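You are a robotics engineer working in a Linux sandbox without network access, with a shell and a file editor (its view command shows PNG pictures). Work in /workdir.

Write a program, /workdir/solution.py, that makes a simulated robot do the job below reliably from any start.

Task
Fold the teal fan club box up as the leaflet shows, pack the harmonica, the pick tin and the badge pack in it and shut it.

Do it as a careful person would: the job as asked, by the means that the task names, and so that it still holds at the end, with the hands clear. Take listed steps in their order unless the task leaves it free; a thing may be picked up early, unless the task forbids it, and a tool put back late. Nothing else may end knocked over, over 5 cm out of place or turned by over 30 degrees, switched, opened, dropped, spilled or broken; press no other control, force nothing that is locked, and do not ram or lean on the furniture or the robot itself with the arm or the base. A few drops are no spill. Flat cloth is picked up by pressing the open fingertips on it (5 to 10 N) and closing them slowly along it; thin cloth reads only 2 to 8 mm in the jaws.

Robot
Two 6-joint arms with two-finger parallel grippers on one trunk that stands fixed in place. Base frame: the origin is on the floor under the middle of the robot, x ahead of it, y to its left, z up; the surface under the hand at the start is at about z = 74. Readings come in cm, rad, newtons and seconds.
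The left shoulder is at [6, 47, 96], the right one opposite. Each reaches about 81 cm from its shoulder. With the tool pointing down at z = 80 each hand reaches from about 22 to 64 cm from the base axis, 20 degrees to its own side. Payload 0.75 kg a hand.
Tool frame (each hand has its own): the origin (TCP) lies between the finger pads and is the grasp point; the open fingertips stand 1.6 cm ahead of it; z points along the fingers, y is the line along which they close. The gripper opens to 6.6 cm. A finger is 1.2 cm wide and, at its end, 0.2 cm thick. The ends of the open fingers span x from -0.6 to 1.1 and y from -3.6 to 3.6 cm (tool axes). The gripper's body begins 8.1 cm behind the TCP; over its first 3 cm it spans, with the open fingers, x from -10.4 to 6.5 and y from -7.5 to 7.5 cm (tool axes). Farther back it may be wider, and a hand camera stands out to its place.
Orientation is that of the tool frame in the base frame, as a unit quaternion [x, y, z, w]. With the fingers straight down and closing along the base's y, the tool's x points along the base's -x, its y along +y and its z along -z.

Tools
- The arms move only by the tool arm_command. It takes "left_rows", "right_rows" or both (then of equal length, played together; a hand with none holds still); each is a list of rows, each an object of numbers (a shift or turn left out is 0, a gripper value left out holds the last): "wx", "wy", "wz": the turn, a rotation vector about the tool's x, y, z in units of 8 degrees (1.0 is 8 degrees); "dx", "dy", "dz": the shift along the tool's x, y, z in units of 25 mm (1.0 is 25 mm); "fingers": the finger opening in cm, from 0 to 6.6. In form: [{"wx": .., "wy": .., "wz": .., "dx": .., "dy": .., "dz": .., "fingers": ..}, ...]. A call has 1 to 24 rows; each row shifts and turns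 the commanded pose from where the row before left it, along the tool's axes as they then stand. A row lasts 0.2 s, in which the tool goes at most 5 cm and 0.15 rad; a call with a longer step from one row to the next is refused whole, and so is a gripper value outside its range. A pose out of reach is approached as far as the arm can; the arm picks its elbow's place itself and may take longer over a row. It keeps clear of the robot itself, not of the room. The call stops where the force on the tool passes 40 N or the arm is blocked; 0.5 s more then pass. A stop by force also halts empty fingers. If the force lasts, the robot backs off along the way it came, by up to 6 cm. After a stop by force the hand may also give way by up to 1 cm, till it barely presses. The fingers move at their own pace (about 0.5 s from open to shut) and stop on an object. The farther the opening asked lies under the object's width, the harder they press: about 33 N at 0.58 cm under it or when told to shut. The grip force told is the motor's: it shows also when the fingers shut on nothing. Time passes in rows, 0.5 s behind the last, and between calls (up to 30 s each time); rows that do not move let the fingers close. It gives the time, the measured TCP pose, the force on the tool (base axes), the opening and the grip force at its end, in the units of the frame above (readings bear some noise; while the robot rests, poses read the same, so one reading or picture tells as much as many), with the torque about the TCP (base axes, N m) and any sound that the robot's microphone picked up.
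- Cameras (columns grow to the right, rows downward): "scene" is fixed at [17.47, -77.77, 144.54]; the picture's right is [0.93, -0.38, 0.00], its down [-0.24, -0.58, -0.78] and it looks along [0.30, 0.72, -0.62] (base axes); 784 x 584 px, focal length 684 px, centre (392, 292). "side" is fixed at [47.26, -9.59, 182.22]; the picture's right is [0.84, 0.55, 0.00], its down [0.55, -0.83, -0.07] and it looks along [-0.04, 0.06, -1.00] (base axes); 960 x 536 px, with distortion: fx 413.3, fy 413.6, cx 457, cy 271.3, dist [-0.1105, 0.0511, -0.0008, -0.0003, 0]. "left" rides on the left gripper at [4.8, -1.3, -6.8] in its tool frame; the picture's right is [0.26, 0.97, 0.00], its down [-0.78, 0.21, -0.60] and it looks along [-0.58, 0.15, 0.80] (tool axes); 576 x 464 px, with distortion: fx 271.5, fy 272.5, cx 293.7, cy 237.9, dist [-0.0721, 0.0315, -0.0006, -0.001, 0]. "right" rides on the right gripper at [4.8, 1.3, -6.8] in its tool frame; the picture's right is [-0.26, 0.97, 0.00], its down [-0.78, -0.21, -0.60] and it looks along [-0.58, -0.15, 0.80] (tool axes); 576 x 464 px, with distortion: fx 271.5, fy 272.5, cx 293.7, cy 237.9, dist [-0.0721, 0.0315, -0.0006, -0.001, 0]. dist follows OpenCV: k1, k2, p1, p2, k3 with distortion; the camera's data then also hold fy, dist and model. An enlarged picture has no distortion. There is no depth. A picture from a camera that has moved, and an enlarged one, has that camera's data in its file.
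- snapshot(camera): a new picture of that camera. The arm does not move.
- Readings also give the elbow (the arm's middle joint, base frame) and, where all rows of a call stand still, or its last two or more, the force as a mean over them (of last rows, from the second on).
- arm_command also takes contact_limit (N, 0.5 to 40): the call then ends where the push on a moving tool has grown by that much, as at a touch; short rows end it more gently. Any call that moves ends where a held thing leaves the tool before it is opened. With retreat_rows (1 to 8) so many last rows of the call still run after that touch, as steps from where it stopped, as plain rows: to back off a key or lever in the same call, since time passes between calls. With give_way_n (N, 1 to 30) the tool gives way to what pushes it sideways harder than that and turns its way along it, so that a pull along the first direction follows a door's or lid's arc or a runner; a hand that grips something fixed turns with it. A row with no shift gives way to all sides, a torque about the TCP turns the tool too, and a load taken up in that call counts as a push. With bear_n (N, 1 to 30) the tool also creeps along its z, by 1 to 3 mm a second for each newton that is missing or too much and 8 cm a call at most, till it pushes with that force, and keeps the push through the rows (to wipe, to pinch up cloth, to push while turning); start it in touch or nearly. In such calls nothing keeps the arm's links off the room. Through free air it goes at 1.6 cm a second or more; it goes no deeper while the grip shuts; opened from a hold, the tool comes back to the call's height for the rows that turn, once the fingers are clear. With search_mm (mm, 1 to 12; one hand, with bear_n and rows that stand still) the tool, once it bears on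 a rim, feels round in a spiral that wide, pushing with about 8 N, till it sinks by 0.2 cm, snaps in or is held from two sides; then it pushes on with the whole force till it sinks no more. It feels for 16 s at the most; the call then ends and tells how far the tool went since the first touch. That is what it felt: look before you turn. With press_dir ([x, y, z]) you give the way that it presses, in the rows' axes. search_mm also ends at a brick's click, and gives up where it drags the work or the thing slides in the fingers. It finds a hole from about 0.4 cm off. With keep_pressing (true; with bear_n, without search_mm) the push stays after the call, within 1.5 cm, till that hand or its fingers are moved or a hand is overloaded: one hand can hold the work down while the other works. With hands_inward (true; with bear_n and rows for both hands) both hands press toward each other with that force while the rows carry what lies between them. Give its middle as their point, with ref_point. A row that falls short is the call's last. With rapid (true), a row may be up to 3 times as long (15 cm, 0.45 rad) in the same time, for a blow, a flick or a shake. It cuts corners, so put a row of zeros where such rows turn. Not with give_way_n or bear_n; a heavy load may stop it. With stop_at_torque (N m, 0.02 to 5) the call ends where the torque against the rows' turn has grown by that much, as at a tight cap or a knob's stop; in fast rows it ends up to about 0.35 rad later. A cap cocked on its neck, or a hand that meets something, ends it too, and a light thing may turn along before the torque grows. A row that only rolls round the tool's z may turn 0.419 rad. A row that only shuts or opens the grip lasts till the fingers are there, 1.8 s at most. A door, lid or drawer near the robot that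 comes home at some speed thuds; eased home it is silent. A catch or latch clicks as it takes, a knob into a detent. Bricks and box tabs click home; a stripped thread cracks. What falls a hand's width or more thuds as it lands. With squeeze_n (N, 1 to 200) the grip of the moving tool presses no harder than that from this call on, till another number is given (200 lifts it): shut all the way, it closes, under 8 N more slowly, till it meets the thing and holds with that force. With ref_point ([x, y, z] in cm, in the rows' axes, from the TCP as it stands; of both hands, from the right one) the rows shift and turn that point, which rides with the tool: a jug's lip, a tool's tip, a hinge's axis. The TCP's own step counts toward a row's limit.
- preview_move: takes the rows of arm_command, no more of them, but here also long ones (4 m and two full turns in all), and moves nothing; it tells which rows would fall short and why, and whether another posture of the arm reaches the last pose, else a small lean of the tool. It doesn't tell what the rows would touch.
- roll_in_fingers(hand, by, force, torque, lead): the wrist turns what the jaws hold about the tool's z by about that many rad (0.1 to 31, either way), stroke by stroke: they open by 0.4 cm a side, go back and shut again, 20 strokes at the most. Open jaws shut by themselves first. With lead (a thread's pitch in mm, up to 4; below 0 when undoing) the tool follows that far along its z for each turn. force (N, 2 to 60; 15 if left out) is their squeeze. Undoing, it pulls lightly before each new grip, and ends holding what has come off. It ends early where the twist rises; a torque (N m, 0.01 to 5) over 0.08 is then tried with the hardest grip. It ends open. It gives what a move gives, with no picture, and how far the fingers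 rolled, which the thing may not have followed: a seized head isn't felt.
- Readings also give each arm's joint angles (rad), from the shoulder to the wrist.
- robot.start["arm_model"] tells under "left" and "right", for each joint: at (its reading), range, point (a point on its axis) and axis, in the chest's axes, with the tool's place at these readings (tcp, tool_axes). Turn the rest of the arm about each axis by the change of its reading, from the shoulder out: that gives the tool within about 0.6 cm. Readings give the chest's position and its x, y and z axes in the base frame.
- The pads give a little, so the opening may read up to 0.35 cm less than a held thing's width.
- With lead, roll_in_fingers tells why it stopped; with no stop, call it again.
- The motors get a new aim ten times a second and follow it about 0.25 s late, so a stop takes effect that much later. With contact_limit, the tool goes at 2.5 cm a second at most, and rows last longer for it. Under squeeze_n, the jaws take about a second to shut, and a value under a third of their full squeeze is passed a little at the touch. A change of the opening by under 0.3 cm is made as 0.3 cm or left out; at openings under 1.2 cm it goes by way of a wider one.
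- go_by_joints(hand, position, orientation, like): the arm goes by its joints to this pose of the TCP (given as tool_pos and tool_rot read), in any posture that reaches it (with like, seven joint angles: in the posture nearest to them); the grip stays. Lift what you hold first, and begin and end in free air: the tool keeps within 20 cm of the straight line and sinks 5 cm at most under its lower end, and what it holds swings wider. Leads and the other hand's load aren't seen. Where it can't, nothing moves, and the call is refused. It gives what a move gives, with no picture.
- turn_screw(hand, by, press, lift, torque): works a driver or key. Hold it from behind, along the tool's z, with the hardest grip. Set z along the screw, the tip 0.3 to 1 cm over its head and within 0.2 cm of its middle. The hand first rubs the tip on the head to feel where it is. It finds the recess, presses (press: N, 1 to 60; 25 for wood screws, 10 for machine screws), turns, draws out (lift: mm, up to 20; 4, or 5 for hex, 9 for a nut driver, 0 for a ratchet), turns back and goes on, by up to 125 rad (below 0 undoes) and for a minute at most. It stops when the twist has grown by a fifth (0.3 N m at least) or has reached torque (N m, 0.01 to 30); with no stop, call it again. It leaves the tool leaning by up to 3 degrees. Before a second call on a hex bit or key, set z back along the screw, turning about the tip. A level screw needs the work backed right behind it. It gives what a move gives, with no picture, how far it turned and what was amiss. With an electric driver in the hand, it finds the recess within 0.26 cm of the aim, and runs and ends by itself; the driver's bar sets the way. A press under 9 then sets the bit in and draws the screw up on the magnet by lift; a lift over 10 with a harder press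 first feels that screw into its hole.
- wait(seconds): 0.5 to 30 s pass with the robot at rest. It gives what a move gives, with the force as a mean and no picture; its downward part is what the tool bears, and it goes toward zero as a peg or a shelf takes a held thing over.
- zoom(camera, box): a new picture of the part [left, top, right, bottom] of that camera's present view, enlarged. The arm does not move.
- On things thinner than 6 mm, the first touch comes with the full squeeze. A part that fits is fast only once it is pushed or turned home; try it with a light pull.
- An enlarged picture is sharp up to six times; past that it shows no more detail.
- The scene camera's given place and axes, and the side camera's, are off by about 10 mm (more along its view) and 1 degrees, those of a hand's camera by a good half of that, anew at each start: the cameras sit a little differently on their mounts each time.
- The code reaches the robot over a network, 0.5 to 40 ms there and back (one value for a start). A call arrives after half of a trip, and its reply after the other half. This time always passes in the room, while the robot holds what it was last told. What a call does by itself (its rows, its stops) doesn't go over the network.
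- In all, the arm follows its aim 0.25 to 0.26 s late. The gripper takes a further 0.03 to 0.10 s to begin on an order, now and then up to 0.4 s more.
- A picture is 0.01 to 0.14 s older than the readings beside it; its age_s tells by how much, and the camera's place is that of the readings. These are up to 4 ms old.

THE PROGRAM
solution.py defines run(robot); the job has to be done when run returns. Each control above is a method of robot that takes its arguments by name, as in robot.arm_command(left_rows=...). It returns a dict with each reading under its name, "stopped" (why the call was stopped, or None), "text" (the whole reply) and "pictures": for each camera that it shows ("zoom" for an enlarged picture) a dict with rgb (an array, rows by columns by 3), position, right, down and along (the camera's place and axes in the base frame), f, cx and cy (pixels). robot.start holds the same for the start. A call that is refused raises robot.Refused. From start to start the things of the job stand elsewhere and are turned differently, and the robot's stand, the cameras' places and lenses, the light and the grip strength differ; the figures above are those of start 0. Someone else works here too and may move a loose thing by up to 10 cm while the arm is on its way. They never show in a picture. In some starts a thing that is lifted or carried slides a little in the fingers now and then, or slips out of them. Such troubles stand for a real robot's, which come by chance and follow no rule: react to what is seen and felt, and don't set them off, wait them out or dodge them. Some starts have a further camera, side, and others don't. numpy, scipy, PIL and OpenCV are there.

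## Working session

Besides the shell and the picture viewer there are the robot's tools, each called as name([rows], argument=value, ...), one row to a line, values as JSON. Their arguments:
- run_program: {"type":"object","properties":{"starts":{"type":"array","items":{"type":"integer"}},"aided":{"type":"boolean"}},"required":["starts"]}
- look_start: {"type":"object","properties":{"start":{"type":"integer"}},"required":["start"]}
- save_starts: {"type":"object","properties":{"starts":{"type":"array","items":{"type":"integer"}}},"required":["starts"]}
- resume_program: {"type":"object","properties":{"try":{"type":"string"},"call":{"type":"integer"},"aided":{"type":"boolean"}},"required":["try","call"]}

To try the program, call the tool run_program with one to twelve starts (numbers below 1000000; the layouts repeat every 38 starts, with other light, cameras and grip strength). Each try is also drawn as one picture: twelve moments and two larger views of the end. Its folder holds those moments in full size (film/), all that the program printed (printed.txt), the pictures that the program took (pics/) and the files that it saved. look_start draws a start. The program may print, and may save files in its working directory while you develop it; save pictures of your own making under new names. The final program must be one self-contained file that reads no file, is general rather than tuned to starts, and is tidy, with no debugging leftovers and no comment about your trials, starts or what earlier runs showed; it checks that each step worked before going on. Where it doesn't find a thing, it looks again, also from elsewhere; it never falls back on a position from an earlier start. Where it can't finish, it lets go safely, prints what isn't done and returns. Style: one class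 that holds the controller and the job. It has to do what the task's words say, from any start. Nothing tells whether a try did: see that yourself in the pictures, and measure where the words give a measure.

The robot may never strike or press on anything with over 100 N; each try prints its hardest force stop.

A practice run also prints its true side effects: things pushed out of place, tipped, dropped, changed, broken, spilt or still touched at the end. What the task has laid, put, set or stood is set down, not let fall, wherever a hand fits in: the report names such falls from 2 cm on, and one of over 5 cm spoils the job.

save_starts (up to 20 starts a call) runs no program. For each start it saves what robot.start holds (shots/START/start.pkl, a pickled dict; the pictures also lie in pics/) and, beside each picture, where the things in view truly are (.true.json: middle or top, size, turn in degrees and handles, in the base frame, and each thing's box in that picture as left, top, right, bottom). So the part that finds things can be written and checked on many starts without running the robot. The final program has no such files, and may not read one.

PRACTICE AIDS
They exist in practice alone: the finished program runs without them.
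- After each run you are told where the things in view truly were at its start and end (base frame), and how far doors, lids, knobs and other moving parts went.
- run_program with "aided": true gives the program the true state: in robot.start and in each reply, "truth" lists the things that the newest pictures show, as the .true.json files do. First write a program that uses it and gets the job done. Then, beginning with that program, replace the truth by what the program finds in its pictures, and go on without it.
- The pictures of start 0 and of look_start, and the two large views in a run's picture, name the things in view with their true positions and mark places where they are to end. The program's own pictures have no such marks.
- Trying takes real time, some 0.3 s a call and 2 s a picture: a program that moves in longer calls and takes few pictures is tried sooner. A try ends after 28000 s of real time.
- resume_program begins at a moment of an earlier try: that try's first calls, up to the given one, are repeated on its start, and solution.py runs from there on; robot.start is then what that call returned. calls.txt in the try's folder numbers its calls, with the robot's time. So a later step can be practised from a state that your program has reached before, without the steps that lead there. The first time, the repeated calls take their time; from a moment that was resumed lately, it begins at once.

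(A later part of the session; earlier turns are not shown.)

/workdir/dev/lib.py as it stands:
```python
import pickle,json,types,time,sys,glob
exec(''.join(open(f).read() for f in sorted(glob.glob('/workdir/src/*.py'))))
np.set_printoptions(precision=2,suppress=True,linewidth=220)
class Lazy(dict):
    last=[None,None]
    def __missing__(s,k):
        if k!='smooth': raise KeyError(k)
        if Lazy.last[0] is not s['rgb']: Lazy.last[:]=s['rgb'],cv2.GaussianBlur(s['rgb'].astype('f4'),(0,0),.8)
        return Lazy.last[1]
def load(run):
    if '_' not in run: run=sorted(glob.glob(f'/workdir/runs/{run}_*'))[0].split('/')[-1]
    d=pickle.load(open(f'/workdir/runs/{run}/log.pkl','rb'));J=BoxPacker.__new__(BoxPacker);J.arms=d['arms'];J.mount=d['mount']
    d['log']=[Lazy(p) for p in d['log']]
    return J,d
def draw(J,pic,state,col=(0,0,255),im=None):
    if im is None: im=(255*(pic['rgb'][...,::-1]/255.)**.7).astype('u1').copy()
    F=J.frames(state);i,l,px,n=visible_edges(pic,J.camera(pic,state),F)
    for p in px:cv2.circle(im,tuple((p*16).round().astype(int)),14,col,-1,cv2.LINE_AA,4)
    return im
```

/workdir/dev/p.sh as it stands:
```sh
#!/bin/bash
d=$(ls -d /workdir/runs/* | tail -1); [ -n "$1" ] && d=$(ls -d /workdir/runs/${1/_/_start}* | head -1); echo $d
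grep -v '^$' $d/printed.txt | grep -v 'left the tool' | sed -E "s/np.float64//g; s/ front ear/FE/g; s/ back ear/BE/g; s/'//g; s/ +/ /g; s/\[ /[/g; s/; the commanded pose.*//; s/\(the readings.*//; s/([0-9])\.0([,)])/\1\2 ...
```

```bash
cd /workdir && cat src/b_core.py
```

```text
# Layout of the estimate: box (x, y, yaw), fold angles, joint and camera-mount errors of each
# arm, errors of the fixed cameras, and the jitter of the newest picture.
BOX, FOLDS = slice(0, 3), slice(3, 17)
ERRORS = {"left": slice(17, 29), "right": slice(29, 41), "scene": slice(41, 47), "side": slice(47, 53)}
JITTER = slice(53, 59)
ARM_SPREAD = [0.015, 0.015, 0.015, 0.05, 0.05, 0.05] + [0.45] * 3 + [0.01] * 3
FIXED_SPREAD = [1.2, 1.2, 2.0, 0.018, 0.018, 0.018]
JITTER_SPREAD = np.array([0.04] * 3 + [0.002] * 3)
CREEP = 1.5  # how far a raised fold may have moved by itself since it was last seen
JOINTS = [0, 1, 3, 4, 5, 6]
STIFFNESS = np.array([60, 240, 260, 70, 300, 30])  # of the joints, N m per rad
# Silhouette of a finger in the tool frame (y from its inner tip), as straight pieces.
FINGER_LINES = np.array([[(1.32, 1.34, -0.9), (0.8, 0.2, 1.67)], [(0.55, 0.01, 1.67), (-0.17, 0.0, 1.67)],
                         [(-0.17, 0.0, 1.67), (-1.11, 0.26, -0.9)]])


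class BoxPacker:
    def __init__(self, robot):
        self.robot = robot
        self.reading = robot.start
        self.arms = {}
        for hand in HANDS:
            model = robot.start["arm_model"][hand]
            self.arms[hand] = {
                "rest": np.array(model["at"])[JOINTS],
                "range": np.array(model["range"])[JOINTS],
                "points": np.array(model["point"])[JOINTS] + robot.start["chest position"],
                "axes": np.array([unit(model["axis"][k]) for k in JOINTS]),
                "tool": frame(Rotation.from_matrix(np.transpose(model["tool_axes"])).as_matrix(),
                              np.add(model["tcp"], robot.start["chest position"]))}
        self.mount = {hand: inverse(self.read_pose(hand)) @ read_picture(robot.start["pictures"][hand])["pose"]
                      for hand in HANDS}
        self.command = {hand: self.read_pose(hand) for hand in HANDS}
        self.aim = {hand: self.read_joints(hand) for hand in HANDS}
        self.slack = {hand: np.zeros(6) for hand in HANDS}
        self.learnt = {hand: np.zeros((2, 6)) for hand in HANDS}
        self.fixed_cameras = [name for name in ("scene", "side") if name in robot.start["pictures"]]
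        self.holding = dict.fromkeys(HANDS)
        self.wood = {name: wood_colour(read_picture(data)) for name, data in robot.start["pictures"].items()}
        self.gifts = {}  # where each was last seen
        self.fetched_at = None  # the left hand's pose as it took the gift that it carries
        self.ground = 0.0  # height of a fingertip that bears on the card
        self.clicks = 0
        self.state = np.zeros(59)
        self.state[BOX] = 40, -12, 0
        self.cover = np.diag(np.square([3, 3, 4] + [0.3] * 14 + ARM_SPREAD * 2 + FIXED_SPREAD * 2 + [1] * 6))

    # ------------------------------------------------------------ kinematics

    def read_pose(self, hand):
        return frame(Rotation.from_quat(self.reading[hand + "_tool_rot"]).as_matrix(),
                     self.reading[hand + "_tool_pos"])

    def read_joints(self, hand):
        return np.array(self.reading[hand + "_joint angles"])[JOINTS]

    def forward(self, hand, joints):
        """Tool pose and Jacobian at these joint angles."""
        arm, chain, points, axes = self.arms[hand], np.eye(4), [], []
        for point, axis, angle in zip(arm["points"], arm["axes"], joints - arm["rest"]):
            points.append(carry(chain, point))
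            axes.append(chain[:3, :3] @ axis)
            chain = chain @ about(point, turn(axis * angle))
        tool = chain @ arm["tool"]
        return tool, np.hstack([np.cross(axes, tool[:3, 3] - points), axes]).T

    def solve(self, hand, pose, seed):
        """Joint angles near seed that reach pose, or None."""
        joints = seed.copy()
        for _ in range(30):
            tool, jacobian = self.forward(hand, joints)
            miss = np.r_[pose[:3, 3] - tool[:3, 3], rotvec(pose[:3, :3] @ tool[:3, :3].T)]
            if abs(miss[:3]).max() < 0.002 and abs(miss[3:]).max() < 1e-4:
                return joints
            step = np.linalg.lstsq(jacobian, miss, rcond=None)[0]
            joints += step * min(1, 0.4 / abs(step).max())
            joints[2] = max(joints[2], 0.2)
        return None

    def joint_errors(self, hand):
        return self.state[ERRORS[hand]][:6]

    def tool(self, hand):
        """Where the tool truly is."""
        joints = self.read_joints(hand)
        return (self.forward(hand, joints + self.joint_errors(hand))[0] @ inverse(self.forward(hand, joints)[0])
                @ self.read_pose(hand))

    def posture(self, hand, pose):
        """True joint angles for pose with the elbow up and the wrist unflipped, or None if out of range."""
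        arm = self.arms[hand]
        wrist = carry(pose, [0, 0, -20]) - arm["points"][1]
        home = arm["points"][4] - arm["points"][1]
        swing = np.radians(wrap(np.degrees(np.arctan2(wrist[1], wrist[0]) - np.arctan2(home[1], home[0]))))
        seed = np.array([arm["rest"][0] + swing * arm["axes"][0, 2], 0.6, 1.2, 0, 1.3, 0])
        start = self.forward(hand, seed)[0]
        seed[5] += np.radians(wrap(lean_and_spin(pose[:3, :3])[1] - lean_and_spin(start[:3, :3])[1])) \
            * np.sign(arm["axes"][5, 2])
        joints = self.solve(hand, pose, seed)
        if joints is None:
            return None
        joints[5] = np.radians(wrap(np.degrees(joints[5])))
        return joints if self.in_range(hand, joints, 0.12) and joints[2] > 0.4 else None

    def reaches(self, hand, pose):
        return (carry(pose, BODY)[:, ::2] > STAND).any(1).all() and self.posture(hand, pose) is not None

    def in_range(self, hand, joints, margin):
        low, high = self.arms[hand]["range"].T
        return ((joints - self.joint_errors(hand) > low + margin) & (joints - self.joint_errors(hand) < high - margin)).all()

    # ------------------------------------------------------------ motion

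    def hear(self, reading):
        self.reading = reading
        self.clicks += sum(line.count("click") for line in reading["text"].splitlines() if line.startswith("heard"))

    def dwell(self, seconds=8):
        """A crease takes its set while it is held."""
        self.hear(self.robot.wait(seconds=seconds))

    def play(self, rows, **options):
        """Send rows ({hand: list}) in calls of at most 24."""
        count = max(map(len, rows.values()))
        for first in range(0, count, 24):
            part = {hand + "_rows": (some + [{"dx": 0}] * (count - len(some)))[first:first + 24]
                    for hand, some in rows.items()}
            self.hear(self.robot.arm_command(**part, **options))
            if self.reading["stopped"]:
                self.after_stop()
                return False
            for shift, angle in re.findall(r"short by ([\d.]+) cm and ([\d.]+) rad", self.reading["text"]):
                if float(shift) > 1 or float(angle) > 0.12:
                    raise Hitch("a pose was out of reach")
        return True

    def after_stop(self):
        """A stop makes both arms hold where they are: take note, and let a hand that pins the box bear on again."""
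        holding, self.holding, why = self.holding, dict.fromkeys(HANDS), self.reading["stopped"]
        for hand in HANDS:
            self.aim[hand], self.slack[hand] = self.read_joints(hand), np.zeros(6)
            self.command[hand] = self.forward(hand, self.aim[hand] + self.softness(hand, self.aim[hand]).mean(0))[0]
        for hand, hold in holding.items():
            if hold:
                self.pin(hand, *hold)
        self.reading["stopped"] = why

    def rows_to(self, hand, joints):
        """Rows that take the commanded pose to these read joint angles."""
        goal, rows = self.forward(hand, joints)[0], []
        whole = inverse(self.command[hand]) @ goal
        count = int(max(np.linalg.norm(whole[:3, 3]) / 4.9, np.linalg.norm(rotvec(whole[:3, :3])) / 0.148)) + 1
        for left in range(count, 0, -1):
            rest = inverse(self.command[hand]) @ goal
            shift, spin = rest[:3, 3] / left, rotvec(rest[:3, :3]) / left
            rows.append(dict(zip(("dx", "dy", "dz", "wx", "wy", "wz"), map(float, np.r_[shift / 2.5, np.degrees(spin) / 8]))))
            self.command[hand] = self.command[hand] @ twist(np.r_[shift, spin])
        return rows

    def stretch(self, hand, point, lean, spin, seed):
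        """True joint angles near seed for a pose; out of reach, the tool leans out, the more so in free air."""
        away = unit((point - self.arms[hand]["points"][0])[:2])
        for extra in range(0, 31 if point[2] > TABLE + 9 else 5):
            joints = self.solve(hand, frame(attitude(lean + extra * away, spin), point), seed)
            if joints is not None and self.in_range(hand, joints, 0.03):
                return joints
        raise Hitch(f"the {hand} hand cannot reach {np.round(point, 1)}")

    def trace(self, hand, poses, pace):
        """True joint angles, one set a row, along straight lines through poses."""
        joints = self.aim[hand] + self.joint_errors(hand)
        last, track = self.forward(hand, joints)[0], []
        for pose in poses:
            (lean_a, spin_a), (lean_b, spin_b) = lean_and_spin(last[:3, :3]), lean_and_spin(pose[:3, :3])
            spin = wrap(spin_b - spin_a)
            limit = self.arms[hand]["range"][5, 1]
            end = self.posture(hand, pose)
            if end is not None and abs(end[5] - joints[5] - np.radians(spin) * np.sign(self.arms[hand]["axes"][5, 2])) > limit:
                spin -= 360 * np.sign(spin)
            swing = np.radians(np.hypot(np.linalg.norm(lean_b - lean_a), spin))
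            count = int(max(np.linalg.norm(pose[:3, 3] - last[:3, 3]) / pace, swing / min(0.13, 0.08 * pace))) + 1
            for share in np.arange(1, count + 1) / count:
                joints = self.stretch(hand, last[:3, 3] + share * (pose[:3, 3] - last[:3, 3]),
                                      lean_a + share * (lean_b - lean_a), spin_a + share * spin, joints)
                track.append(joints)
            last = pose
        return track

    def softness(self, hand, joints):
        """The lead that each joint needs over its aim while it turns down, and while it turns up."""
        wrist = carry(self.forward(hand, joints)[0], [0, 0, -14]) - self.arms[hand]["points"][1]
        load = np.hypot(*wrist[:2]) / 50
        sag = np.radians([0, -1.0 * load, -0.45, 0, -0.05, 0])
        drag = np.radians([0.16, 0.35 + 0.45 * load, 0.36, 0.12, 0.18, 0.15])
        return np.array([sag - drag, sag + drag]) + self.learnt[hand]

    def rows_at(self, hand, joints, force=np.zeros(3)):
        """Rows to these read joint angles, led for friction and for a force (N, base axes) to be exerted."""
        self.aim[hand] = joints
        low, high = self.softness(hand, joints)
        lead = (low + high + self.slack[hand] * (high - low)) / 2
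        lead += self.forward(hand, joints)[1][:3].T @ force / 100 / STIFFNESS
        return self.rows_to(hand, joints + lead)

    def rows_for(self, hand, poses, pace=3.0, fingers=None, force=np.zeros(3), firm=False):
        """Rows through true poses.  If firm, the shoulder's friction is never counted on to help with the force."""
        rows = []
        for joints in self.trace(hand, poses, pace):
            joints = joints - self.joint_errors(hand)
            self.slack[hand] = np.clip(self.slack[hand] + (joints - self.aim[hand]) / np.radians(0.12), -1, 1)
            if firm:
                self.slack[hand][1] = 1
            rows += self.rows_at(hand, joints, force)
        if fingers is not None:
            rows[0]["fingers"] = float(fingers)
        return rows

    def move(self, hand, poses, pace=3.0, fingers=None, rest=0, press=0, push=(0, 0), firm=False, may_stop=False,
             **options):
        """Go through poses, bearing down with press newtons and along u, v with push."""
        self.holding[hand] = None
        for _ in range(5):
            rows = self.rows_for(hand, poses, pace, fingers, self.box()[:3, :3] @ [*push, -press], firm)
            if self.play({hand: rows + [{"dx": 0}] * rest}, **options):
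                return True
            if "left the tool" not in self.reading["stopped"] or self.fetched_at is not None:
                break
            gaps = [np.linalg.norm((pose - self.tool(hand))[:3] * (10, 10, 10, 1)) for pose in poses]
            poses = poses[int(np.argmin(gaps)):]
        if not may_stop:
            raise Hitch(f"the {hand} hand was stopped")
        return False

    def pin(self, hand, pose, press):
        if not self.move(hand, [pose], 0.5, rest=1, press=press, may_stop=True):
            press *= 0.7
            self.move(hand, [pose], 0.5, rest=1, press=press)
        self.holding[hand] = pose, press

    def lag(self, hand):
        """From the TCP to its aim, in base axes."""
        return self.forward(hand, self.aim[hand])[0][:3, 3] - self.read_pose(hand)[:3, 3]

    def settle(self, hand, tolerance=0.1):
        """In free air, work off what friction has left between the tool and its aim."""
        for _ in range(4):
            if np.linalg.norm(self.lag(hand)) < tolerance:
                break
            miss = self.aim[hand] - self.read_joints(hand)
            self.learnt[hand] += 0.8 * miss * [self.slack[hand] == -1, self.slack[hand] == 1]
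            self.learnt[hand] = np.clip(self.learnt[hand], -0.02, 0.02)
            self.slack[hand] = np.where(abs(miss) > 0.001, np.sign(miss), self.slack[hand])
            self.play({hand: self.rows_at(hand, self.aim[hand]) + [{"dx": 0}]})

    def synchronise(self, hand):
        """In free air, make the robot's commanded pose a known one."""
        self.aim[hand], self.slack[hand] = self.read_joints(hand), np.zeros(6)
        self.learnt[hand] = np.zeros((2, 6))
        pose = self.forward(hand, self.aim[hand] + self.softness(hand, self.aim[hand]).mean(0))[0]
        self.hear(self.robot.go_by_joints(hand=hand, position=pose[:3, 3].tolist(),
                                          orientation=Rotation.from_matrix(pose[:3, :3]).as_quat().tolist()))
        self.command[hand] = pose

    def grip(self, hand, opening, rows=3, **options):
        self.play({hand: [{"fingers": float(opening)}] * rows}, **options)

    def width(self, hand):
        return self.reading[hand + "_grip_width"]

    def load(self, hand):
        """The downward push that the motors tell, their friction included."""
        return self.reading[hand + "_ft_force"][2]

    def squeeze(self, hand):
        return self.reading[hand + "_grasp_force"]

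    # ------------------------------------------------------------ the estimate

    def box(self, state=None):
        x, y, yaw = (self.state if state is None else state)[BOX]
        return frame(rot(Z, yaw), (x, y, TABLE + HALF))

    def fold(self, name):
        return self.state[3 + CREASES.index(name)]

    def frames(self, state=None):
        state = self.state if state is None else state
        return panel_frames(self.box(state), state[FOLDS])

    def forget(self, index, spread, value=None):
        """Widen one entry of the estimate, after something may have moved it."""
        self.cover[index, index] += spread ** 2
        if value is not None:
            self.state[index] = value

    def expect(self, name, angle, spread):
        k = 3 + CREASES.index(name)
        self.cover[k], self.cover[:, k] = 0, 0
        self.forget(k, spread, angle)

    def doubt(self, name):
        k = 3 + CREASES.index(name)
        return np.sqrt(self.cover[k, k])

    def loosen_box(self, shift, yaw):
        for index, spread in enumerate((shift, shift, yaw)):
            self.forget(index, spread)

    def camera(self, picture, state=None):
        """Where the camera of this picture truly was."""
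        state = self.state if state is None else state
        name, pose = picture["camera"], picture["pose"]
        errors = state[ERRORS[name]]
        if name in HANDS:
            joints = picture["joints"]
            pose = self.forward(name, joints + errors[:6])[0] @ inverse(self.forward(name, joints)[0]) @ pose
        return pose @ twist(errors[-6:])

    def label(self, name, data):
        picture = dict(read_picture(data), camera=name)
        if name in HANDS:
            picture["joints"] = self.read_joints(name)
        return picture

    def snap(self, name):
        return self.label(name, self.robot.snapshot(camera=name)["pictures"][name])

    def slopes(self, picture, state, points, normals, panels):
        """Derivatives, by the state, of where points on the panels fall along the pixel normals."""
        pose = self.camera(picture, state) @ twist(state[JITTER])
        here = project(picture, pose, points)
        pull = np.column_stack([((project(picture, pose, points + 1e-3 * axis) - here) * normals).sum(1) / 1e-3
                                for axis in np.eye(3)])
        moment = np.cross(points, pull)
        slopes, frames = np.zeros((len(points), len(state))), self.frames(state)
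        slopes[:, :2] = pull[:, :2]
        slopes[:, 2] = np.radians(np.cross(points - frames[0, :3, 3], pull)[:, 2])
        for k, name in enumerate(CREASES):
            point, axis = carry(frames[k + 1], PANELS[name][1]), frames[k + 1, :3, :3] @ PANELS[name][2]
            slopes[:, 3 + k] = np.radians(np.cross(points - point, pull) @ axis) * CARRIES[k, panels]
        for k in np.r_[ERRORS[picture["camera"]], JITTER]:
            nudged = state.copy()
            nudged[k] += 1e-5
            change = (self.camera(picture, nudged) @ twist(nudged[JITTER]) @ inverse(pose) - np.eye(4)) / 1e-5
            slopes[:, k] = -pull @ change[:3, 3] - moment @ change[(2, 0, 1), (1, 2, 0)]
        return slopes

    def fit(self, picture, prior, cover, state, wanted):
        """Refine state on the wanted edges.  Gives the state and its covariance."""
        trust = np.linalg.inv(cover)
        for shrink in (1, 0.7, 0.45, 0.3, 0.18, 0.1, 0, 0):
            index, local, pixels, normals = visible_edges(
                picture, self.camera(picture, state) @ twist(state[JITTER]), self.frames(state), wanted)
            if len(index) < 12:
                return prior, cover
            panels = EDGE_PANEL[index]

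            def placed(guess):
                own = self.frames(guess)[panels]
                return np.einsum("nij,nj->ni", own[:, :3, :3], local) + own[:, :3, 3]

            slopes = self.slopes(picture, state, placed(state), normals, panels)
            width = np.sqrt(np.einsum("ni,ij,nj->n", slopes, cover, slopes))
            reach = np.maximum(3.0, shrink * np.minimum(50, 2.2 * width))
            found, offset = match_outline(picture, pixels, normals, reach)
            found &= abs(offset - slopes @ (prior - state)) < 3.5 * width + 2
            if found.sum() < 12:
                return prior, cover
            goal = pixels + offset[:, None] * normals
            for sharpness in (3, 5, 8):
                scale = np.maximum(0.7, reach / sharpness)
                pose = self.camera(picture, state) @ twist(state[JITTER])
                miss = ((project(picture, pose, placed(state)) - goal) * normals).sum(1)
                weight = found / (1 + (miss / scale) ** 2) / (2 * scale) ** 2
                total = trust + slopes.T @ (slopes * weight[:, None])
                state = state - np.linalg.solve(total, slopes.T @ (weight * miss) + trust @ (state - prior))
        return state, np.linalg.inv(total)

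    def search_folds(self, picture, pose, state, group, spreads, wanted):
        """The angles of a group of creases that the picture bears out best; None if it leaves them open."""
        entries, step = np.add(group, 3), 1.0 + len(group)
        choices = np.array(list(itertools.product(*(np.arange(max(-12, middle - 3 * spread), min(130, middle + 3 * spread), step)
                                                    for middle, spread in zip(state[entries], spreads)))))
        votes, guess = -0.5 * (((choices - state[entries]) / spreads) ** 2).sum(1), state.copy()
        for k, angles in enumerate(choices):
            guess[entries] = angles
            votes[k] += edge_votes(picture, *visible_edges(picture, pose, self.frames(guess), wanted)[2:])
        best = choices[votes.argmax()]
        rival = votes[abs(choices - best).max(1) > 9].max(initial=0)
        return best if votes.max() > max(4 * len(group) ** 2, rival + 2.5) else None

    def track(self, picture, search, heeded):
        """Fit the estimate to the edges of the heeded panels.  Gives how the picture agrees with each panel."""
        prior, cover = self.state.copy(), self.cover.copy()
        prior[JITTER], cover[JITTER], cover[:, JITTER] = 0, 0, 0
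        cover[JITTER, JITTER] = np.diag(JITTER_SPREAD ** 2)
        spread = np.sqrt(np.diag(cover)[FOLDS])
        doubtful = spread > 5

        def known():
            return (heeded & ~CARRIES[doubtful].any(0))[EDGE_PANEL]

        state, new_cover = self.fit(picture, prior, cover, prior, known())
        pose = self.camera(picture, state) @ twist(state[JITTER])
        found_one = False
        for k, name in enumerate(CREASES):
            if not search or not doubtful[k] or CARRIES[:k, k + 1][doubtful[:k]].any():
                continue
            group = [k] + [n for n in range(k + 1, len(CREASES)) if doubtful[n] and CREASES[n] == SEARCHED_WITH.get(name)]
            doubtful[group] = False
            angles = self.search_folds(picture, pose, state, group, spread[group], known() & CARRIES[k][EDGE_PANEL])
            doubtful[group] = angles is None
            if not doubtful[k]:
                state, found_one, entries = state.copy(), True, np.add(group, 3)
                state[entries] = prior[entries] = angles
                cover[entries], cover[:, entries] = 0, 0
                cover[entries, entries] = 3 ** 2
        if found_one:
            state, new_cover = self.fit(picture, prior, cover, state, known())
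        self.state, self.cover = state, new_cover
        return agreement(picture, self.camera(picture) @ twist(state[JITTER]), self.frames(), known())

    def correct(self, picture, search=True):
        """Correct the estimate by a picture, allowing for a shifted box and for bent panels.  False if nothing fits."""
        for k in 3 + np.flatnonzero(CARRIES[self.state[FOLDS] > 10].any(0)[1:]):
            self.cover[k, k] = max(self.cover[k, k], CREEP ** 2)
        state, cover, outcomes = self.state, self.cover, []
        for shift in (0, 1.2, 3):
            heeded, cost = np.ones(len(NAMES), bool), 3 * shift
            while True:
                self.state, self.cover = state.copy(), cover.copy()
                self.loosen_box(shift, 2.5 * shift)
                shown, belied = self.track(picture, search, heeded)
                against, bent = belied.sum() + cost, belied > 5 + shown
                if against < 6 + 0.3 * shown.sum() and not outcomes and heeded.all():
                    return True
                if against < 8 + 0.5 * shown.sum():
                    outcomes.append((shown.sum() - against, self.state, self.cover))
                if not bent.any() or not heeded.all():
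                    break
                heeded, cost = ~bent, cost + 0.4 * belied[bent].sum()
        _, self.state, self.cover = max(outcomes, key=lambda outcome: outcome[0], default=(0, state, cover))
        return bool(outcomes)

    def sight_fingers(self, picture):
        """Correct the hand camera's mount from where the open fingers show in its picture."""
        hand = picture["camera"]
        shares = np.linspace(0.15, 0.85, 6)[:, None, None]
        way = np.tile(FINGER_LINES[:, 1] - FINGER_LINES[:, 0], (6, 1))
        points = (FINGER_LINES[:, 0] + shares * way[:3]).reshape(-1, 3) + [0, self.reading[hand + "_grip_width"] / 2, 0]
        points, way = np.vstack([points, points * (1, -1, 1)]), np.vstack([way, way * (1, -1, 1)])
        columns = np.r_[ERRORS[hand]][6:]
        prior, trust = self.state.copy(), np.linalg.inv(self.cover)

        def pixels_of(places, errors):
            return project(picture, self.mount[hand] @ twist(errors), places)

        state = prior.copy()
        for reach in (12, 8, 5, 3, 3):
            pixels = pixels_of(points, state[columns])
            normals = (pixels_of(points + 0.01 * way, state[columns]) - pixels)[:, ::-1] * (-1, 1)
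            normals *= (np.sign(points[:, 1]) / np.linalg.norm(normals, axis=1))[:, None]
            steps = np.arange(-reach - 6, reach + 6.01, 0.5)
            green = colours_at(picture, pixels[:, None] + steps[None, :, None] * normals[:, None])[..., 1]
            offset, score = best_peak(np.gradient(gaussian_filter1d(green, 1.0, axis=1), axis=1),
                                      np.roll(green, -4, 1) > 1.5 * np.roll(green, 4, 1), steps, reach)
            if (score > 1).mean() < 0.7:
                return False
            slopes = np.zeros((len(points), len(state)))
            slopes[:, columns] = np.column_stack([((pixels_of(points, state[columns] + 1e-5 * nudge) - pixels)
                                                   * normals).sum(1) / 1e-5 for nudge in np.eye(6)])
            weight = (score > 1) / (1 + (2 * offset / reach) ** 2) / 2.5 ** 2
            total = trust + slopes.T @ (slopes * weight[:, None])
            state = state + np.linalg.solve(total, slopes.T @ (weight * offset) - trust @ (state - prior))
        self.state, self.cover = state, np.linalg.inv(total)
        return True

    def place(self, point, lean=(0, 0), spin=0, part=(0.25, 0, TIP)):
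        """The TCP pose that brings a part of the tool to a point; point, lean and spin are in the box frame."""
        return self.box() @ frame(attitude(lean, spin), point) @ frame(origin=np.negative(part))

    def locate_box(self, pictures, radius, swing):
        """Find the box, folded as estimated, within radius and swing of its estimated place, the nearer the likelier."""
        corners = [carry(pose, np.column_stack([PANELS[name][3], np.zeros(len(PANELS[name][3]))]))
                   for name, pose in zip(NAMES, panel_frames(np.eye(4), self.state[FOLDS]))]
        steady = ~(CARRIES[CREASES.index("back")] & (self.fold("back") > 10))
        gaps, turns = np.linalg.norm(MAP_XY - self.state[:2], axis=2) / radius, np.arange(-swing, swing + 1, 3)
        scores = np.where(gaps < 1, -0.35 * gaps, -np.inf) - 0.15 * abs(turns[:, None, None]) / swing
        for picture in pictures:
            pose = self.camera(picture)
            evidence = cv2.morphologyEx(teal_evidence(from_above(picture, pose, TABLE)), cv2.MORPH_CLOSE, np.ones((15, 15)))
            for score, yaw in zip(scores, self.state[2] + turns):
                view = (self.box() - pose)[:3, 3]
                score += silhouette_score(evidence, silhouette(itertools.compress(corners, steady), view, yaw),
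                                          silhouette(corners, view, yaw))
        best, row, column = np.unravel_index(scores.argmax(), scores.shape)
        self.cover[BOX], self.cover[:, BOX] = 0, 0
        self.state[BOX] = *MAP_XY[row, column], self.state[2] + turns[best]
        self.loosen_box(2.5, 4)
```

```bash
cd /workdir && cat src/a_geom.py | sed -n 1,140p; ls; ls shots | tr '\n' ' '
```

```text
"""Fold the teal mailer box as its leaflet shows, pack the three gifts and shut the lid.

Lengths are in cm and fold angles in degrees.  The box frame has its origin in the middle
of the floor panel: u points to the far side, v to the front wall, w up.
"""
import itertools
import re

import cv2
import numpy as np
from scipy.ndimage import gaussian_filter1d
from scipy.spatial.transform import Rotation

TABLE = 74.0
HALF = 0.15  # half the card's thickness
HANDS = ("left", "right")
OPEN = 6.6
TIP = 1.6  # the fingertips' lead over the TCP
DOWN = np.diag([-1.0, 1.0, -1.0])
X, Y, Z = np.eye(3)
SIGN = {"far": 1, "near": -1, "front": 1, "back": -1}
SIDES = ("near", "far")
STAND = 20.0, 84.0  # the robot's stand lies nearer than this x and lower than this z
BODY = np.array([(-10.4, 0, -8.1), (-10.4, 0, -13), (6.5, 0, -5.8), (0, -7.5, -8.1), (0, 7.5, -8.1)])
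# Size of each gift; its place in the box (u, v, yaw); and its tilt as it is set down there, which
# keeps the fingers off the walls and the wrist within reach.
GIFTS = {"harmonica": ((10.2, 2.7, 1.9), (-0.5, -5.0, 180), 32),
         "pick tin": ((6.2, 4.6, 1.9), (-2.9, 1.8, 90), 5),
         "badge pack": ((8.5, 5.0, 2.0), (3.3, 1.7, 90), -10)}
BOARD = 0.9  # thickness of the board that the gifts lie on


class Trouble(Exception):
    """A step could not be done."""


class Hitch(Trouble):
    """Something went otherwise than planned; the step may be tried again."""


# ---------------------------------------------------------------- geometry

def unit(v):
    v = np.asarray(v, float)
    return v / np.linalg.norm(v)


def turn(vector):
    """Rotation matrix of a rotation vector in radians."""
    return cv2.Rodrigues(np.asarray(vector, float))[0]


def rot(axis, degrees):
    return turn(unit(axis) * np.radians(degrees))


def rotvec(matrix):
    return Rotation.from_matrix(matrix).as_rotvec()


def frame(rotation=np.eye(3), origin=(0, 0, 0)):
    pose = np.eye(4)
    pose[:3, :3], pose[:3, 3] = rotation, origin
    return pose


def about(point, rotation):
    return frame(rotation, point - rotation @ point)


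def inverse(pose):
    return frame(pose[:3, :3].T, -pose[:3, :3].T @ pose[:3, 3])


def carry(pose, points):
    return np.asarray(points, float) @ pose[:3, :3].T + pose[:3, 3]


def twist(six):
    return frame(turn(six[3:]), six[:3])


def polar(degrees):
    return np.array([np.cos(np.radians(degrees)), np.sin(np.radians(degrees))])


def wrap(degrees):
    return (degrees + 180) % 360 - 180


def within(polygon, points):
    a, b = polygon, np.roll(polygon, -1, 0)
    x, y = points[:, :1], points[:, 1:2]
    cut = (b[:, 0] - a[:, 0]) * (y - a[:, 1]) / (b[:, 1] - a[:, 1] + 1e-12) + a[:, 0]
    return (((a[:, 1] > y) != (b[:, 1] > y)) & (x < cut)).sum(1) % 2 == 1


def attitude(lean, spin):
    """Tool axes: fingers down, spun about the vertical, then leant so that they point along lean."""
    return turn(np.radians([lean[1], -lean[0], 0])) @ rot(Z, spin) @ DOWN


def lean_and_spin(rotation):
    along = rotation[:, 2]
    size = np.hypot(*along[:2])
    lean = along[:2] / max(size, 1e-9) * np.degrees(np.arctan2(size, -along[2]))
    upright = turn(np.radians([-lean[1], lean[0], 0])) @ rotation
    return lean, np.degrees(np.arctan2(-upright[0, 1], upright[1, 1]))


# ---------------------------------------------------------------- the blank

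def make_panels():
    """Name -> (parent, point on the crease, crease axis, anticlockwise outline when flat)."""
    def mirrored(half):
        return half + [(-u, v) for u, v in half[::-1]]

    panels = {
        "floor": (None, (0, 0), (1, 0), mirrored([(8.15, -8.66), (8.15, 8.66)])),
        "front": ("floor", (0, 8.66), (1, 0), mirrored([(8.15, 8.66), (8.15, 13.66)])),
        "top": ("front", (0, 13.66), (1, 0), mirrored([(7.82, 13.66), (7.82, 14.32)])),
        "inner": ("top", (0, 14.32), (1, 0), mirrored(
            [(7.82, 14.32), (7.57, 19.1), (6.15, 19.1), (5.95, 19.4), (2.95, 19.4), (2.75, 19.1)])),
        "back": ("floor", (0, -8.66), (-1, 0), mirrored([(8.15, -13.66), (8.15, -8.66)])),
        "lid": ("back", (0, -13.66), (-1, 0), mirrored([(7.82, -29.8), (7.82, -13.66)])),
        "flap": ("lid", (0, -29.8), (-1, 0), mirrored([(6.05, -33.95), (7.2, -29.8)])),
    }
    for name, sign in (("near", -1), ("far", 1)):
        parts = {
            "": ("floor", (8.15, 0), (0, -sign), [(8.15, -8.33), (13.15, -8.33), (13.15, 8.33), (8.15, 8.33)]),
            " front ear": (name, (0, 8.33), (1, 0),
                           [(8.45, 8.33), (12.98, 8.33), (12.98, 12.15), (12.0, 14.26), (8.45, 14.26)]),
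            " back ear": (name, (0, -8.33), (-1, 0),
                          [(8.45, -14.14), (11.98, -14.14), (12.98, -12.1), (12.98, -8.33), (8.45, -8.33)]),
            " wing": ("lid", (7.82, 0), (0, -sign), [(7.82, -29.1), (11.87, -27.6), (11.87, -18.8), (10.92, -16.95),
                                                     (9.83, -15.47), (8.85, -14.68), (7.82, -14.27)]),
        }
        for part, (parent, (u, v), axis, outline) in parts.items():
            panels[name + part] = (parent, (sign * u, v), axis, [(sign * a, b) for a, b in outline][::sign])
    return {name: (parent, np.array([*point, 0.0]), np.array([*axis, 0.0]), np.array(outline, float))
dev
pics
runs
shots
solution.py
src
src_v1
src_v2
src_v3
src_v4
src_v5
src_v6
src_v7
src_v8
src_v9
start0
0 1 10 11 12 13 14 15 16 17 18 19 2 3 4 5 6 7 8 9 
```

```bash
cd /workdir && cat dev/show.py; cat dev/mv.py; cat dev/q.sh; dev/q.sh 076_26 | cut -c1-220 | sed -n 1,140p
```

```text
import sys;sys.path.insert(0,'/workdir/dev')
from lib import *
# show.py RUN calls... [RUN calls...] : logged pictures (scene ones cropped round the box), suffix d draws the estimate
ims=[]
for a in sys.argv[1:]:
    if '_' in a: J,d=load(a if 'start' in a else a.replace('_','_start'));r=a;continue
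    p=min(d['log'],key=lambda p:abs(p['call']-int(a.rstrip('dt'))))
    s=p.get('after',p['state']).copy()
    if a.endswith('t'):
        for k in CREASES:
            if k in p['truth']: s[3+CREASES.index(k)]=p['truth'][k]['now']
    im=draw(J,p,s) if a[-1] in 'dt' else (255*(p['rgb'][...,::-1]/255.)**.7).astype('u1')
    if p['camera'] in('scene','side'):
        c=project(p,J.camera(p,p['state']),carry(J.box(p['state']),[[0,0,4]]))[0];h=100 if p['camera']=='scene' else 70
        im=cv2.warpAffine(im,np.array([[232/h,0,288-232/h*c[0]],[0,232/h,232-232/h*c[1]]]),(576,464),flags=cv2.INTER_CUBIC)
    im=cv2.resize(im,(576,464));cv2.putText(im,f"{r} {p['call']} {p['camera']} {p.get('n','')}",(4,16),0,.6,(0,255,255),1);ims.append(im)
n=2 if len(ims)<5 else 3
while len(ims)%n:ims.append(ims[0]*0)
W=np.vstack([np.hstack(ims[i:i+n]) for i in range(0,len(ims),n)])
cv2.imwrite('/tmp/a.png',W if n==2 else cv2.resize(W,None,fx=.8,fy=.8,interpolation=cv2.INTER_AREA))
import sys;sys.path.insert(0,'/workdir/dev')
from lib import *
# mv.py RUN first last [hand]: aims and places of the fingertips in the box frame
J,d=load(sys.argv[1]);a,b=map(int,sys.argv[2:4])
for n,h,aim,sl,q,T,C,F in d['moves']:
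    if a<=n<=b and h in (sys.argv[4:] or HANDS):
        p=([p for p in d['log'] if p['call']<=n] or d['log'][:1])[-1];J.state=p.get('after',p['state']);I=inverse(J.box())
        A=I@J.forward(h,aim+J.joint_errors(h))[0];R=I@J.forward(h,q+J.joint_errors(h))[0]
        print(n,h[0],'aim',carry(A,(.25,0,TIP)),'is',carry(R,(.25,0,TIP)),'F',np.round(F[:3]),'dq',np.degrees(aim-q).round(1))
#!/bin/bash
W=270 /workdir/dev/p.sh $1 | sed -E 's/(harmonica|pick tin|badge pack): \([^)]*\),?//g; s/(near|far)BE: [0-9.]+,?//g; s/ w [0-9. ]+$//; s/ \{\}//' | cut -c1-${C:-175}
/workdir/runs/076_start26
## 0 see the blank
== checkpoint s1 call 17 t 25.1
## 1 fold up the sides
 slide 19 (43.8,-6.3,-1,0) aim [0 -3.99 7.01] is [0.04 -4.09 6.77] F [1 0 3.]
 slide 29 (36.5,-20.7,3,0) aim [-0.31 -4.97 7 ] is [-0.56 -5.17 6.75] F [-2 -2 2.]
 STOPPED call 51 stopped in row 2 (right hand): the force on the tool passed its limit at 40 N 
 STOPPED call 55 stopped in row 5 (right hand): the force on the tool passed its limit at 45 N 
fold up the sides: the box is not as expected
 hitch 66 (34.1,-21,10,0) {far: 25.4} aim [6.4 -0.71 11 ] is [6.47 -0.69 10.94] F [7 3 -3.]
 recovered 79 (34.1,-21,10,0) aim [10.05 -2 11.6 ] is [10.04 -2.35 11.4 ] F [-6 -2 0.]
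 est [34.4 -20.7 10.4]
 slide 82 (34.1,-21,10,0) aim [0.03 -4.01 7 ] is [0.18 -3.98 6.96] F [2 1 3.]
 seen far 104 (34.4,-20.7,14,0) {far: 68.6} aim [3.85 -0.41 11 ] is [3.85 -0.41 11.01] F [7 3 -2.]
 est [34.6 -20.4 14.2]
 seen far 129 (33.7,-20.9,14,0) {far: 86.1,farFE: -9,farBE: -9.0} aim [4.78 -0.02 11 ] is [4.82 0.01 11.04] F [7 4 -2.]
 est [34 -20.6 14.9] {farFE: (0,1),farBE: (0,1)}
 seen near 175 (37.9,-21.8,-3,0) {near: 63.3} aim [-2.11 0.18 11 ] is [-2.04 0.16 11.03] F [-4 -4 -0.]
 est [38.2 -21.6 -1.9] {farFE: (0,1),farBE: (0,1)}
 seen near 201 (39.6,-21.6,-3,0) {near: 84.2,nearFE: -3.3,nearBE: -3.3} aim [-5.85 -0.33 11 ] is [-5.78 -0.28 10.86] F [-4 -4 0.]
 est [39.8 -21.4 -2.6] {nearBE: (0,1),farFE: (0,1),farBE: (0,1)}
== checkpoint s2 call 201 t 338.0
## 2 see the box with the left hand
== checkpoint s3 call 216 t 365.6
## 3 crease the inner wall
 STOPPED call 253 stopped in row 2 (right hand): the force on the tool passed its limit at 40 N 
 seen inner 261 (39.5,-21.1,-5,0) {inner: 38.8} aim [0.52 18.31 10 ] is [0.33 18.26 9.77] F [1 -0 2.]
 est [40.2 -21.1 -4.8] {farBE: (0,1)}
 seen inner 280 (40.4,-19.9,-6,0) {inner: 56.6,far: 84.6} aim [-0.25 9.02 11 ] is [-0.13 8.83 10.86] F [8 8 -1.]
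 est [41 -19.8 -5.4] {farBE: (0,1)}
== checkpoint s4 call 280 t 484.4
## 4 fold in theBEs
 ear 320 (38.9,-20.1,0,0) {near: 81.3,} aim [-4.93 -4.77 11 ] is [-5 -4.79 10.87] F [-4 -3 -0.]
 est [39.6 -20 -0.3] {farBE: (-1,1)}
 ear 334 (38.9,-20.2,0,0) aim [5.24 -5.47 11 ] is [5.21 -5.61 10.78] F [-3 -2 1.]
 est [39.5 -20.2 -0.2]
== checkpoint s5 call 338 t 604.9
## 5 fold in theFEs
 ear 368 (35.4,-19.5,1,0) {inner: 49.4,near: 82.8,nearFE: 75.9} aim [-5.04 13.25 10.99] is [-5.11 13.26 10.71] F [4 -8 -3.]
 est [36 -19 0.7] {inner: (55,1),nearFE: (83,1)}
 ear 381 (35.4,-19.5,1,0) {nearFE: 69.1,far: 78.5,farFE: 82.4} aim [4.93 13.03 11 ] is [4.83 13.12 10.6 ] F [5 -7 -2.]
 est [36.2 -19.3 0.5] {inner: (53,1),nearFE: (81,1)}
== checkpoint s6 call 385 t 705.1
## 6 raise the front wall
 raised 405 (35.7,-19.3,1,0) {front: 47,near: 74.5,nearFE: 75.8,far: 75.0} aim [-3.02 18.98 11 ] is [-3.21 19.01 10.67] F [4 -5 -1.]
 est [36.2 -19.3 0.5] {near: (80,6),nearFE: (82,4),far: (75,6)}
== checkpoint s7 call 405 t 738.9
## 7 lock the front wall
== checkpoint straight call 440 t 798.8
 est [36.3 -11.1 0.2] {nearFE: (76,1)}
 NOTE call 481 heard: click,click
 seated 487 (35.8,-10.7,0,0) {front: 90.4,top: 94.2,inner: 86.3,near: 89.8,nearFE: 90,far: 89.8,farFE: 90.0} aim [6.8 8.12 5 ] is [6.67 7.77 5.14] F [0 3 32.]
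 locked 497 (35.8,-10.7,0,0) aim [-6.72 -21.17 24.33] is [-6.74 -21.19 24.32] F [-2 -2 -1.]
== checkpoint s8 call 497 t 899.3
## 8 fold the flap
 seen flap 547 (40.4,-12.4,0,0) {top: 92.6,flap: 63.4} aim [-0.6 -24.31 11 ] is [-0.68 -24.25 11.2 ] F [-1 -1 -4.]
 est [41.2 -12.6 -0.5]
== checkpoint s9 call 547 t 988.4
## 9 fold the far wing
 seen far wing 598 (40.1,-10.4,1,0) {far wing: 64.1} aim [3.31 -22.01 11 ] is [3.25 -22.01 11.08] F [7 2 -2.]
 est [40.7 -10.7 1.2]
 seen far wing 625 (39.7,-10.5,1,0) {far wing: 91.2} aim [4.23 -21.52 11 ] is [4.35 -21.41 11.04] F [7 4 -4.]
 est [40.3 -10.6 1.2]
== checkpoint s10 call 625 t 1118.9
## 10 fold the near wing
fold the near wing: the box is not as expected
 hitch 661 (28,-37,71.1,91,49) {lid: 2.6,flap: 55.1,near wing: 63.8,far wing: 84.7} aim [-3.82 -21.5 11 ] is [-3.93 -21.46 10.83] F [-5 -2 -1.]
 NOTE call 667 heard: thud
fold the near wing: the box is not as expected
 hitch 674 (-7.3,-32.2,5.1,88,179) aim [-0 -2 11.6] is [0.03 -1.93 11.7 ] F [1 3 1.]
fold the near wing: the box is not as expected
 hitch 687 (-7.3,-32.2,5.1,88,179) aim [-0 -2 11.6] is [0.08 -1.89 11.46] F [1 3 2.]
fold the near wing: the box is not as expected
 hitch 699 (-7.3,-32.2,5.1,88,179) aim [-0 -2 11.6] is [0.09 -1.83 11.59] F [1 2 3.]
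fold the near wing: the box is not as expected
 hitch 711 (-7.3,-32.2,5.1,88,179) aim [-0 -2 11.6] is [0.01 -1.98 11.59] F [2 1 3.]
Not done
```

```bash
cd /workdir && python3 dev/mv.py 076_start26 625 662 right; ls runs/076_start26 runs/076_start26/film; sed -n 628,664p runs/076_start26/calls.txt | cut -c1-260; python3 dev/show.py 076_26 627d 660 661 625d
```

```text
626 r aim [ -9.54 -21.5    4.04] is [ -9.39 -21.25   4.12] F [2. 2. 3.] dq [-0.2 -0.1  0.4 -0.2 -0.2  0.2]
628 r aim [ -9.54 -21.5    0.64] is [ -9.43 -21.35   0.61] F [2. 1. 3.] dq [-0.3 -0.2  0.3  0.3 -0.1 -0.7]
629 r aim [ -9.54 -21.5    0.64] is [ -9.47 -21.41   0.63] F [ 4.  3. -4.] dq [ 0.  -0.1  0.2 -0.3  0.1  0.4]
630 r aim [ -9.54 -21.5    0.04] is [ -9.79 -21.65   0.07] F [-4. -1. 24.] dq [ 0.   0.2 -0.2 -0.1 -0.4  0.2]
631 r aim [ -9.54 -21.5    0.04] is [ -9.49 -21.63   0.06] F [-1. -2. 20.] dq [ 0.3  0.1 -0.2 -0.1  0.2  0.4]
632 r aim [ -9.49 -21.64   0.14] is [ -9.47 -21.64   0.16] F [-9. -3. 15.] dq [ 0.  -0.   0.1  0.  -0.3 -0.1]
633 r aim [ -9.49 -21.64   0.14] is [ -9.46 -21.64   0.18] F [-9. -3. 15.] dq [ 0.  -0.   0.2  0.  -0.4 -0.1]
634 r aim [ -9.25 -21.64   1.  ] is [ -9.14 -21.66   1.19] F [-9. -2. 17.] dq [ 0.1  0.2  0.2  0.1 -0.4 -0. ]
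635 r aim [ -9.56 -21.64   0.4 ] is [ -9.43 -21.59   0.68] F [ 2.  0. 11.] dq [ 0.2  0.5  0.1 -0.3 -0.3  0.5]
636 r aim [-10.11 -21.64  -0.09] is [ -9.9  -21.61   0.13] F [ 2.  1. 10.] dq [ 0.2  0.4  0.1 -0.2 -0.1  0.3]
637 r aim [-10.11 -21.64  -0.09] is [ -9.85 -21.6    0.16] F [3. 2. 6.] dq [ 0.2  0.6 -0.1 -0.1  0.3  0.8]
638 r aim [ -9.84 -21.6   -0.09] is [ -9.77 -21.62   0.13] F [-12.  -5.  27.] dq [ 0.1  0.4  0.  -0.1 -0.4  0.6]
639 r aim [ -9.84 -21.6   -0.09] is [ -9.77 -21.62   0.13] F [-11.  -4.  26.] dq [ 0.1  0.4  0.  -0.1 -0.4  0.5]
640 r aim [ -9.01 -21.6    1.69] is [ -8.98 -21.68   1.82] F [-10.  -2.  15.] dq [ 0.  -0.2  0.4  0.2 -0.7  0.1]
641 r aim [ -9.69 -21.65   0.66] is [ -9.66 -21.66   1.09] F [ 0. -0. 17.] dq [ 0.2  0.7 -0.  -0.2 -0.6  0.2]
642 r aim [-10.51 -21.65  -0.11] is [-10.14 -21.53   0.18] F [ 3.  2. 11.] dq [ 0.4  0.5  0.2 -0.8 -0.   1. ]
643 r aim [-10.51 -21.65  -0.11] is [ -9.94 -21.6    0.2 ] F [4. 2. 9.] dq [0.5 0.6 0.1 0.  0.6 0.4]
644 r aim [-10.   -21.64  -0.11] is [ -9.98 -21.63   0.14] F [-14.  -5.  27.] dq [-0.   0.4  0.2  0.  -0.8  0.2]
645 r aim [-10.   -21.64  -0.11] is [ -9.98 -21.63   0.14] F [-11.  -4.  28.] dq [-0.   0.4  0.2  0.  -0.8  0.2]
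646 r aim [ -9.35 -21.64   1.3 ] is [ -8.98 -21.72   1.78] F [-7. -3. 23.] dq [ 0.4  0.1  0.9 -0.  -1.3 -0.4]
647 r aim [ -9.58 -21.72   0.67] is [ -9.54 -21.68   1.5 ] F [-2. -2. 24.] dq [ 0.2  1.3  0.  -0.2 -1.3 -0.1]
648 r aim [-10.59 -21.72   0.09] is [-10.28 -21.76   0.17] F [6. 3. 3.] dq [ 0.7  0.1  0.2 -0.9  0.2  1.5]
649 r aim [-10.59 -21.72   0.09] is [-10.43 -21.88   0.16] F [3. 2. 4.] dq [ 0.4  0.3 -0.2  0.2  0.4  0. ]
650 r aim [-10.44 -21.85   0.09] is [-10.34 -21.84   0.19] F [-9. -2. 19.] dq [ 0.   0.3 -0.2  0.2  0.5 -0.3]
651 r aim [-10.44 -21.85   0.09] is [-10.42 -21.88   0.13] F [-8. -1. 19.] dq [ 0.   0.2 -0.2  0.2  0.3 -0.3]
652 r aim [-10.35 -21.85   0.12] is [-10.19 -21.9    0.34] F [-11.  -3.  16.] dq [ 0.   0.2  0.3  0.3 -0.5 -0.1]
653 r aim [-10.44 -21.88   0.01] is [-10.18 -21.83   0.27] F [5. 3. 9.] dq [ 0.4  0.3  0.4 -0.4 -0.5  0.3]
654 r aim [-11.92 -21.88  -0.05] is [-12.25 -22.01  -0.3 ] F [ 3.  2. -3.] dq [ 0.1 -0.4 -0.2 -0.6 -0.   1. ]
655 r aim [-11.92 -21.88  -0.05] is [-13.25 -21.98  -0.36] F [-9.  1.  0.] dq [-1.  -0.3 -1.  -0.9 -0.7 -0.9]
656 r aim [-13.2  -21.94   0.25] is [-13.32 -22.12   0.15] F [ 2.  2. -6.] dq [ 0.2 -0.2 -0.1  0.  -0.1  0.6]
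657 r aim [-13.2  -21.93   7.65] is [-13.21 -21.93   7.64] F [-1. -0. -5.] dq [-0.  -0.   0.  -0.  -0.   0.5]
659 r aim [ -3.82 -21.5   11.  ] is [ -3.9  -21.46  10.86] F [-5. -2. -1.] dq [-0.1 -0.1 -0.2 -0.1  0.3 -0.7]
runs/076_start26:
calls.txt
ck_s1.pkl
ck_s10.pkl
ck_s2.pkl
ck_s3.pkl
ck_s4.pkl
ck_s5.pkl
ck_s6.pkl
ck_s7.pkl
ck_s8.pkl
ck_s9.pkl
ck_straight.pkl
film
film.png
log.pkl
pics
printed.txt
solution.py

runs/076_start26/film:
00_0s.png
01_54s.png
02_117s.png
03_179s.png
04_279s.png
05_442s.png
06_692s.png
07_853s.png
08_1000s.png
09_1189s.png
10_1234s.png
11_1264s.png
628 1123.2 s arm_command
629 1124.2 s arm_command
630 1125.3 s arm_command
631 1132.0 s arm_command
632 1133.0 s arm_command
633 1133.9 s arm_command
634 1136.6 s arm_command
635 1137.8 s arm_command
636 1138.9 s arm_command
637 1145.7 s arm_command
638 1147.1 s arm_command
639 1148.1 s arm_command
640 1151.6 s arm_command
641 1153.2 s arm_command
642 1154.8 s arm_command
643 1157.9 s arm_command
644 1159.3 s arm_command
645 1160.3 s arm_command
646 1163.9 s arm_command
647 1165.6 s arm_command
648 1167.2 s arm_command
649 1172.9 s arm_command
650 1173.9 s arm_command
651 1174.8 s arm_command
652 1178.0 s arm_command
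653 1179.3 s arm_command
654 1181.7 s arm_command
655 1183.0 s arm_command
656 1184.2 s arm_command
657 1185.3 s arm_command
658 1186.0 s go_by_joints
659 1188.0 s arm_command
660 1188.0 s snapshot
661 1189.0 s snapshot
662 1190.7 s arm_command
663 1191.5 s go_by_joints
664 1193.0 s arm_command
```

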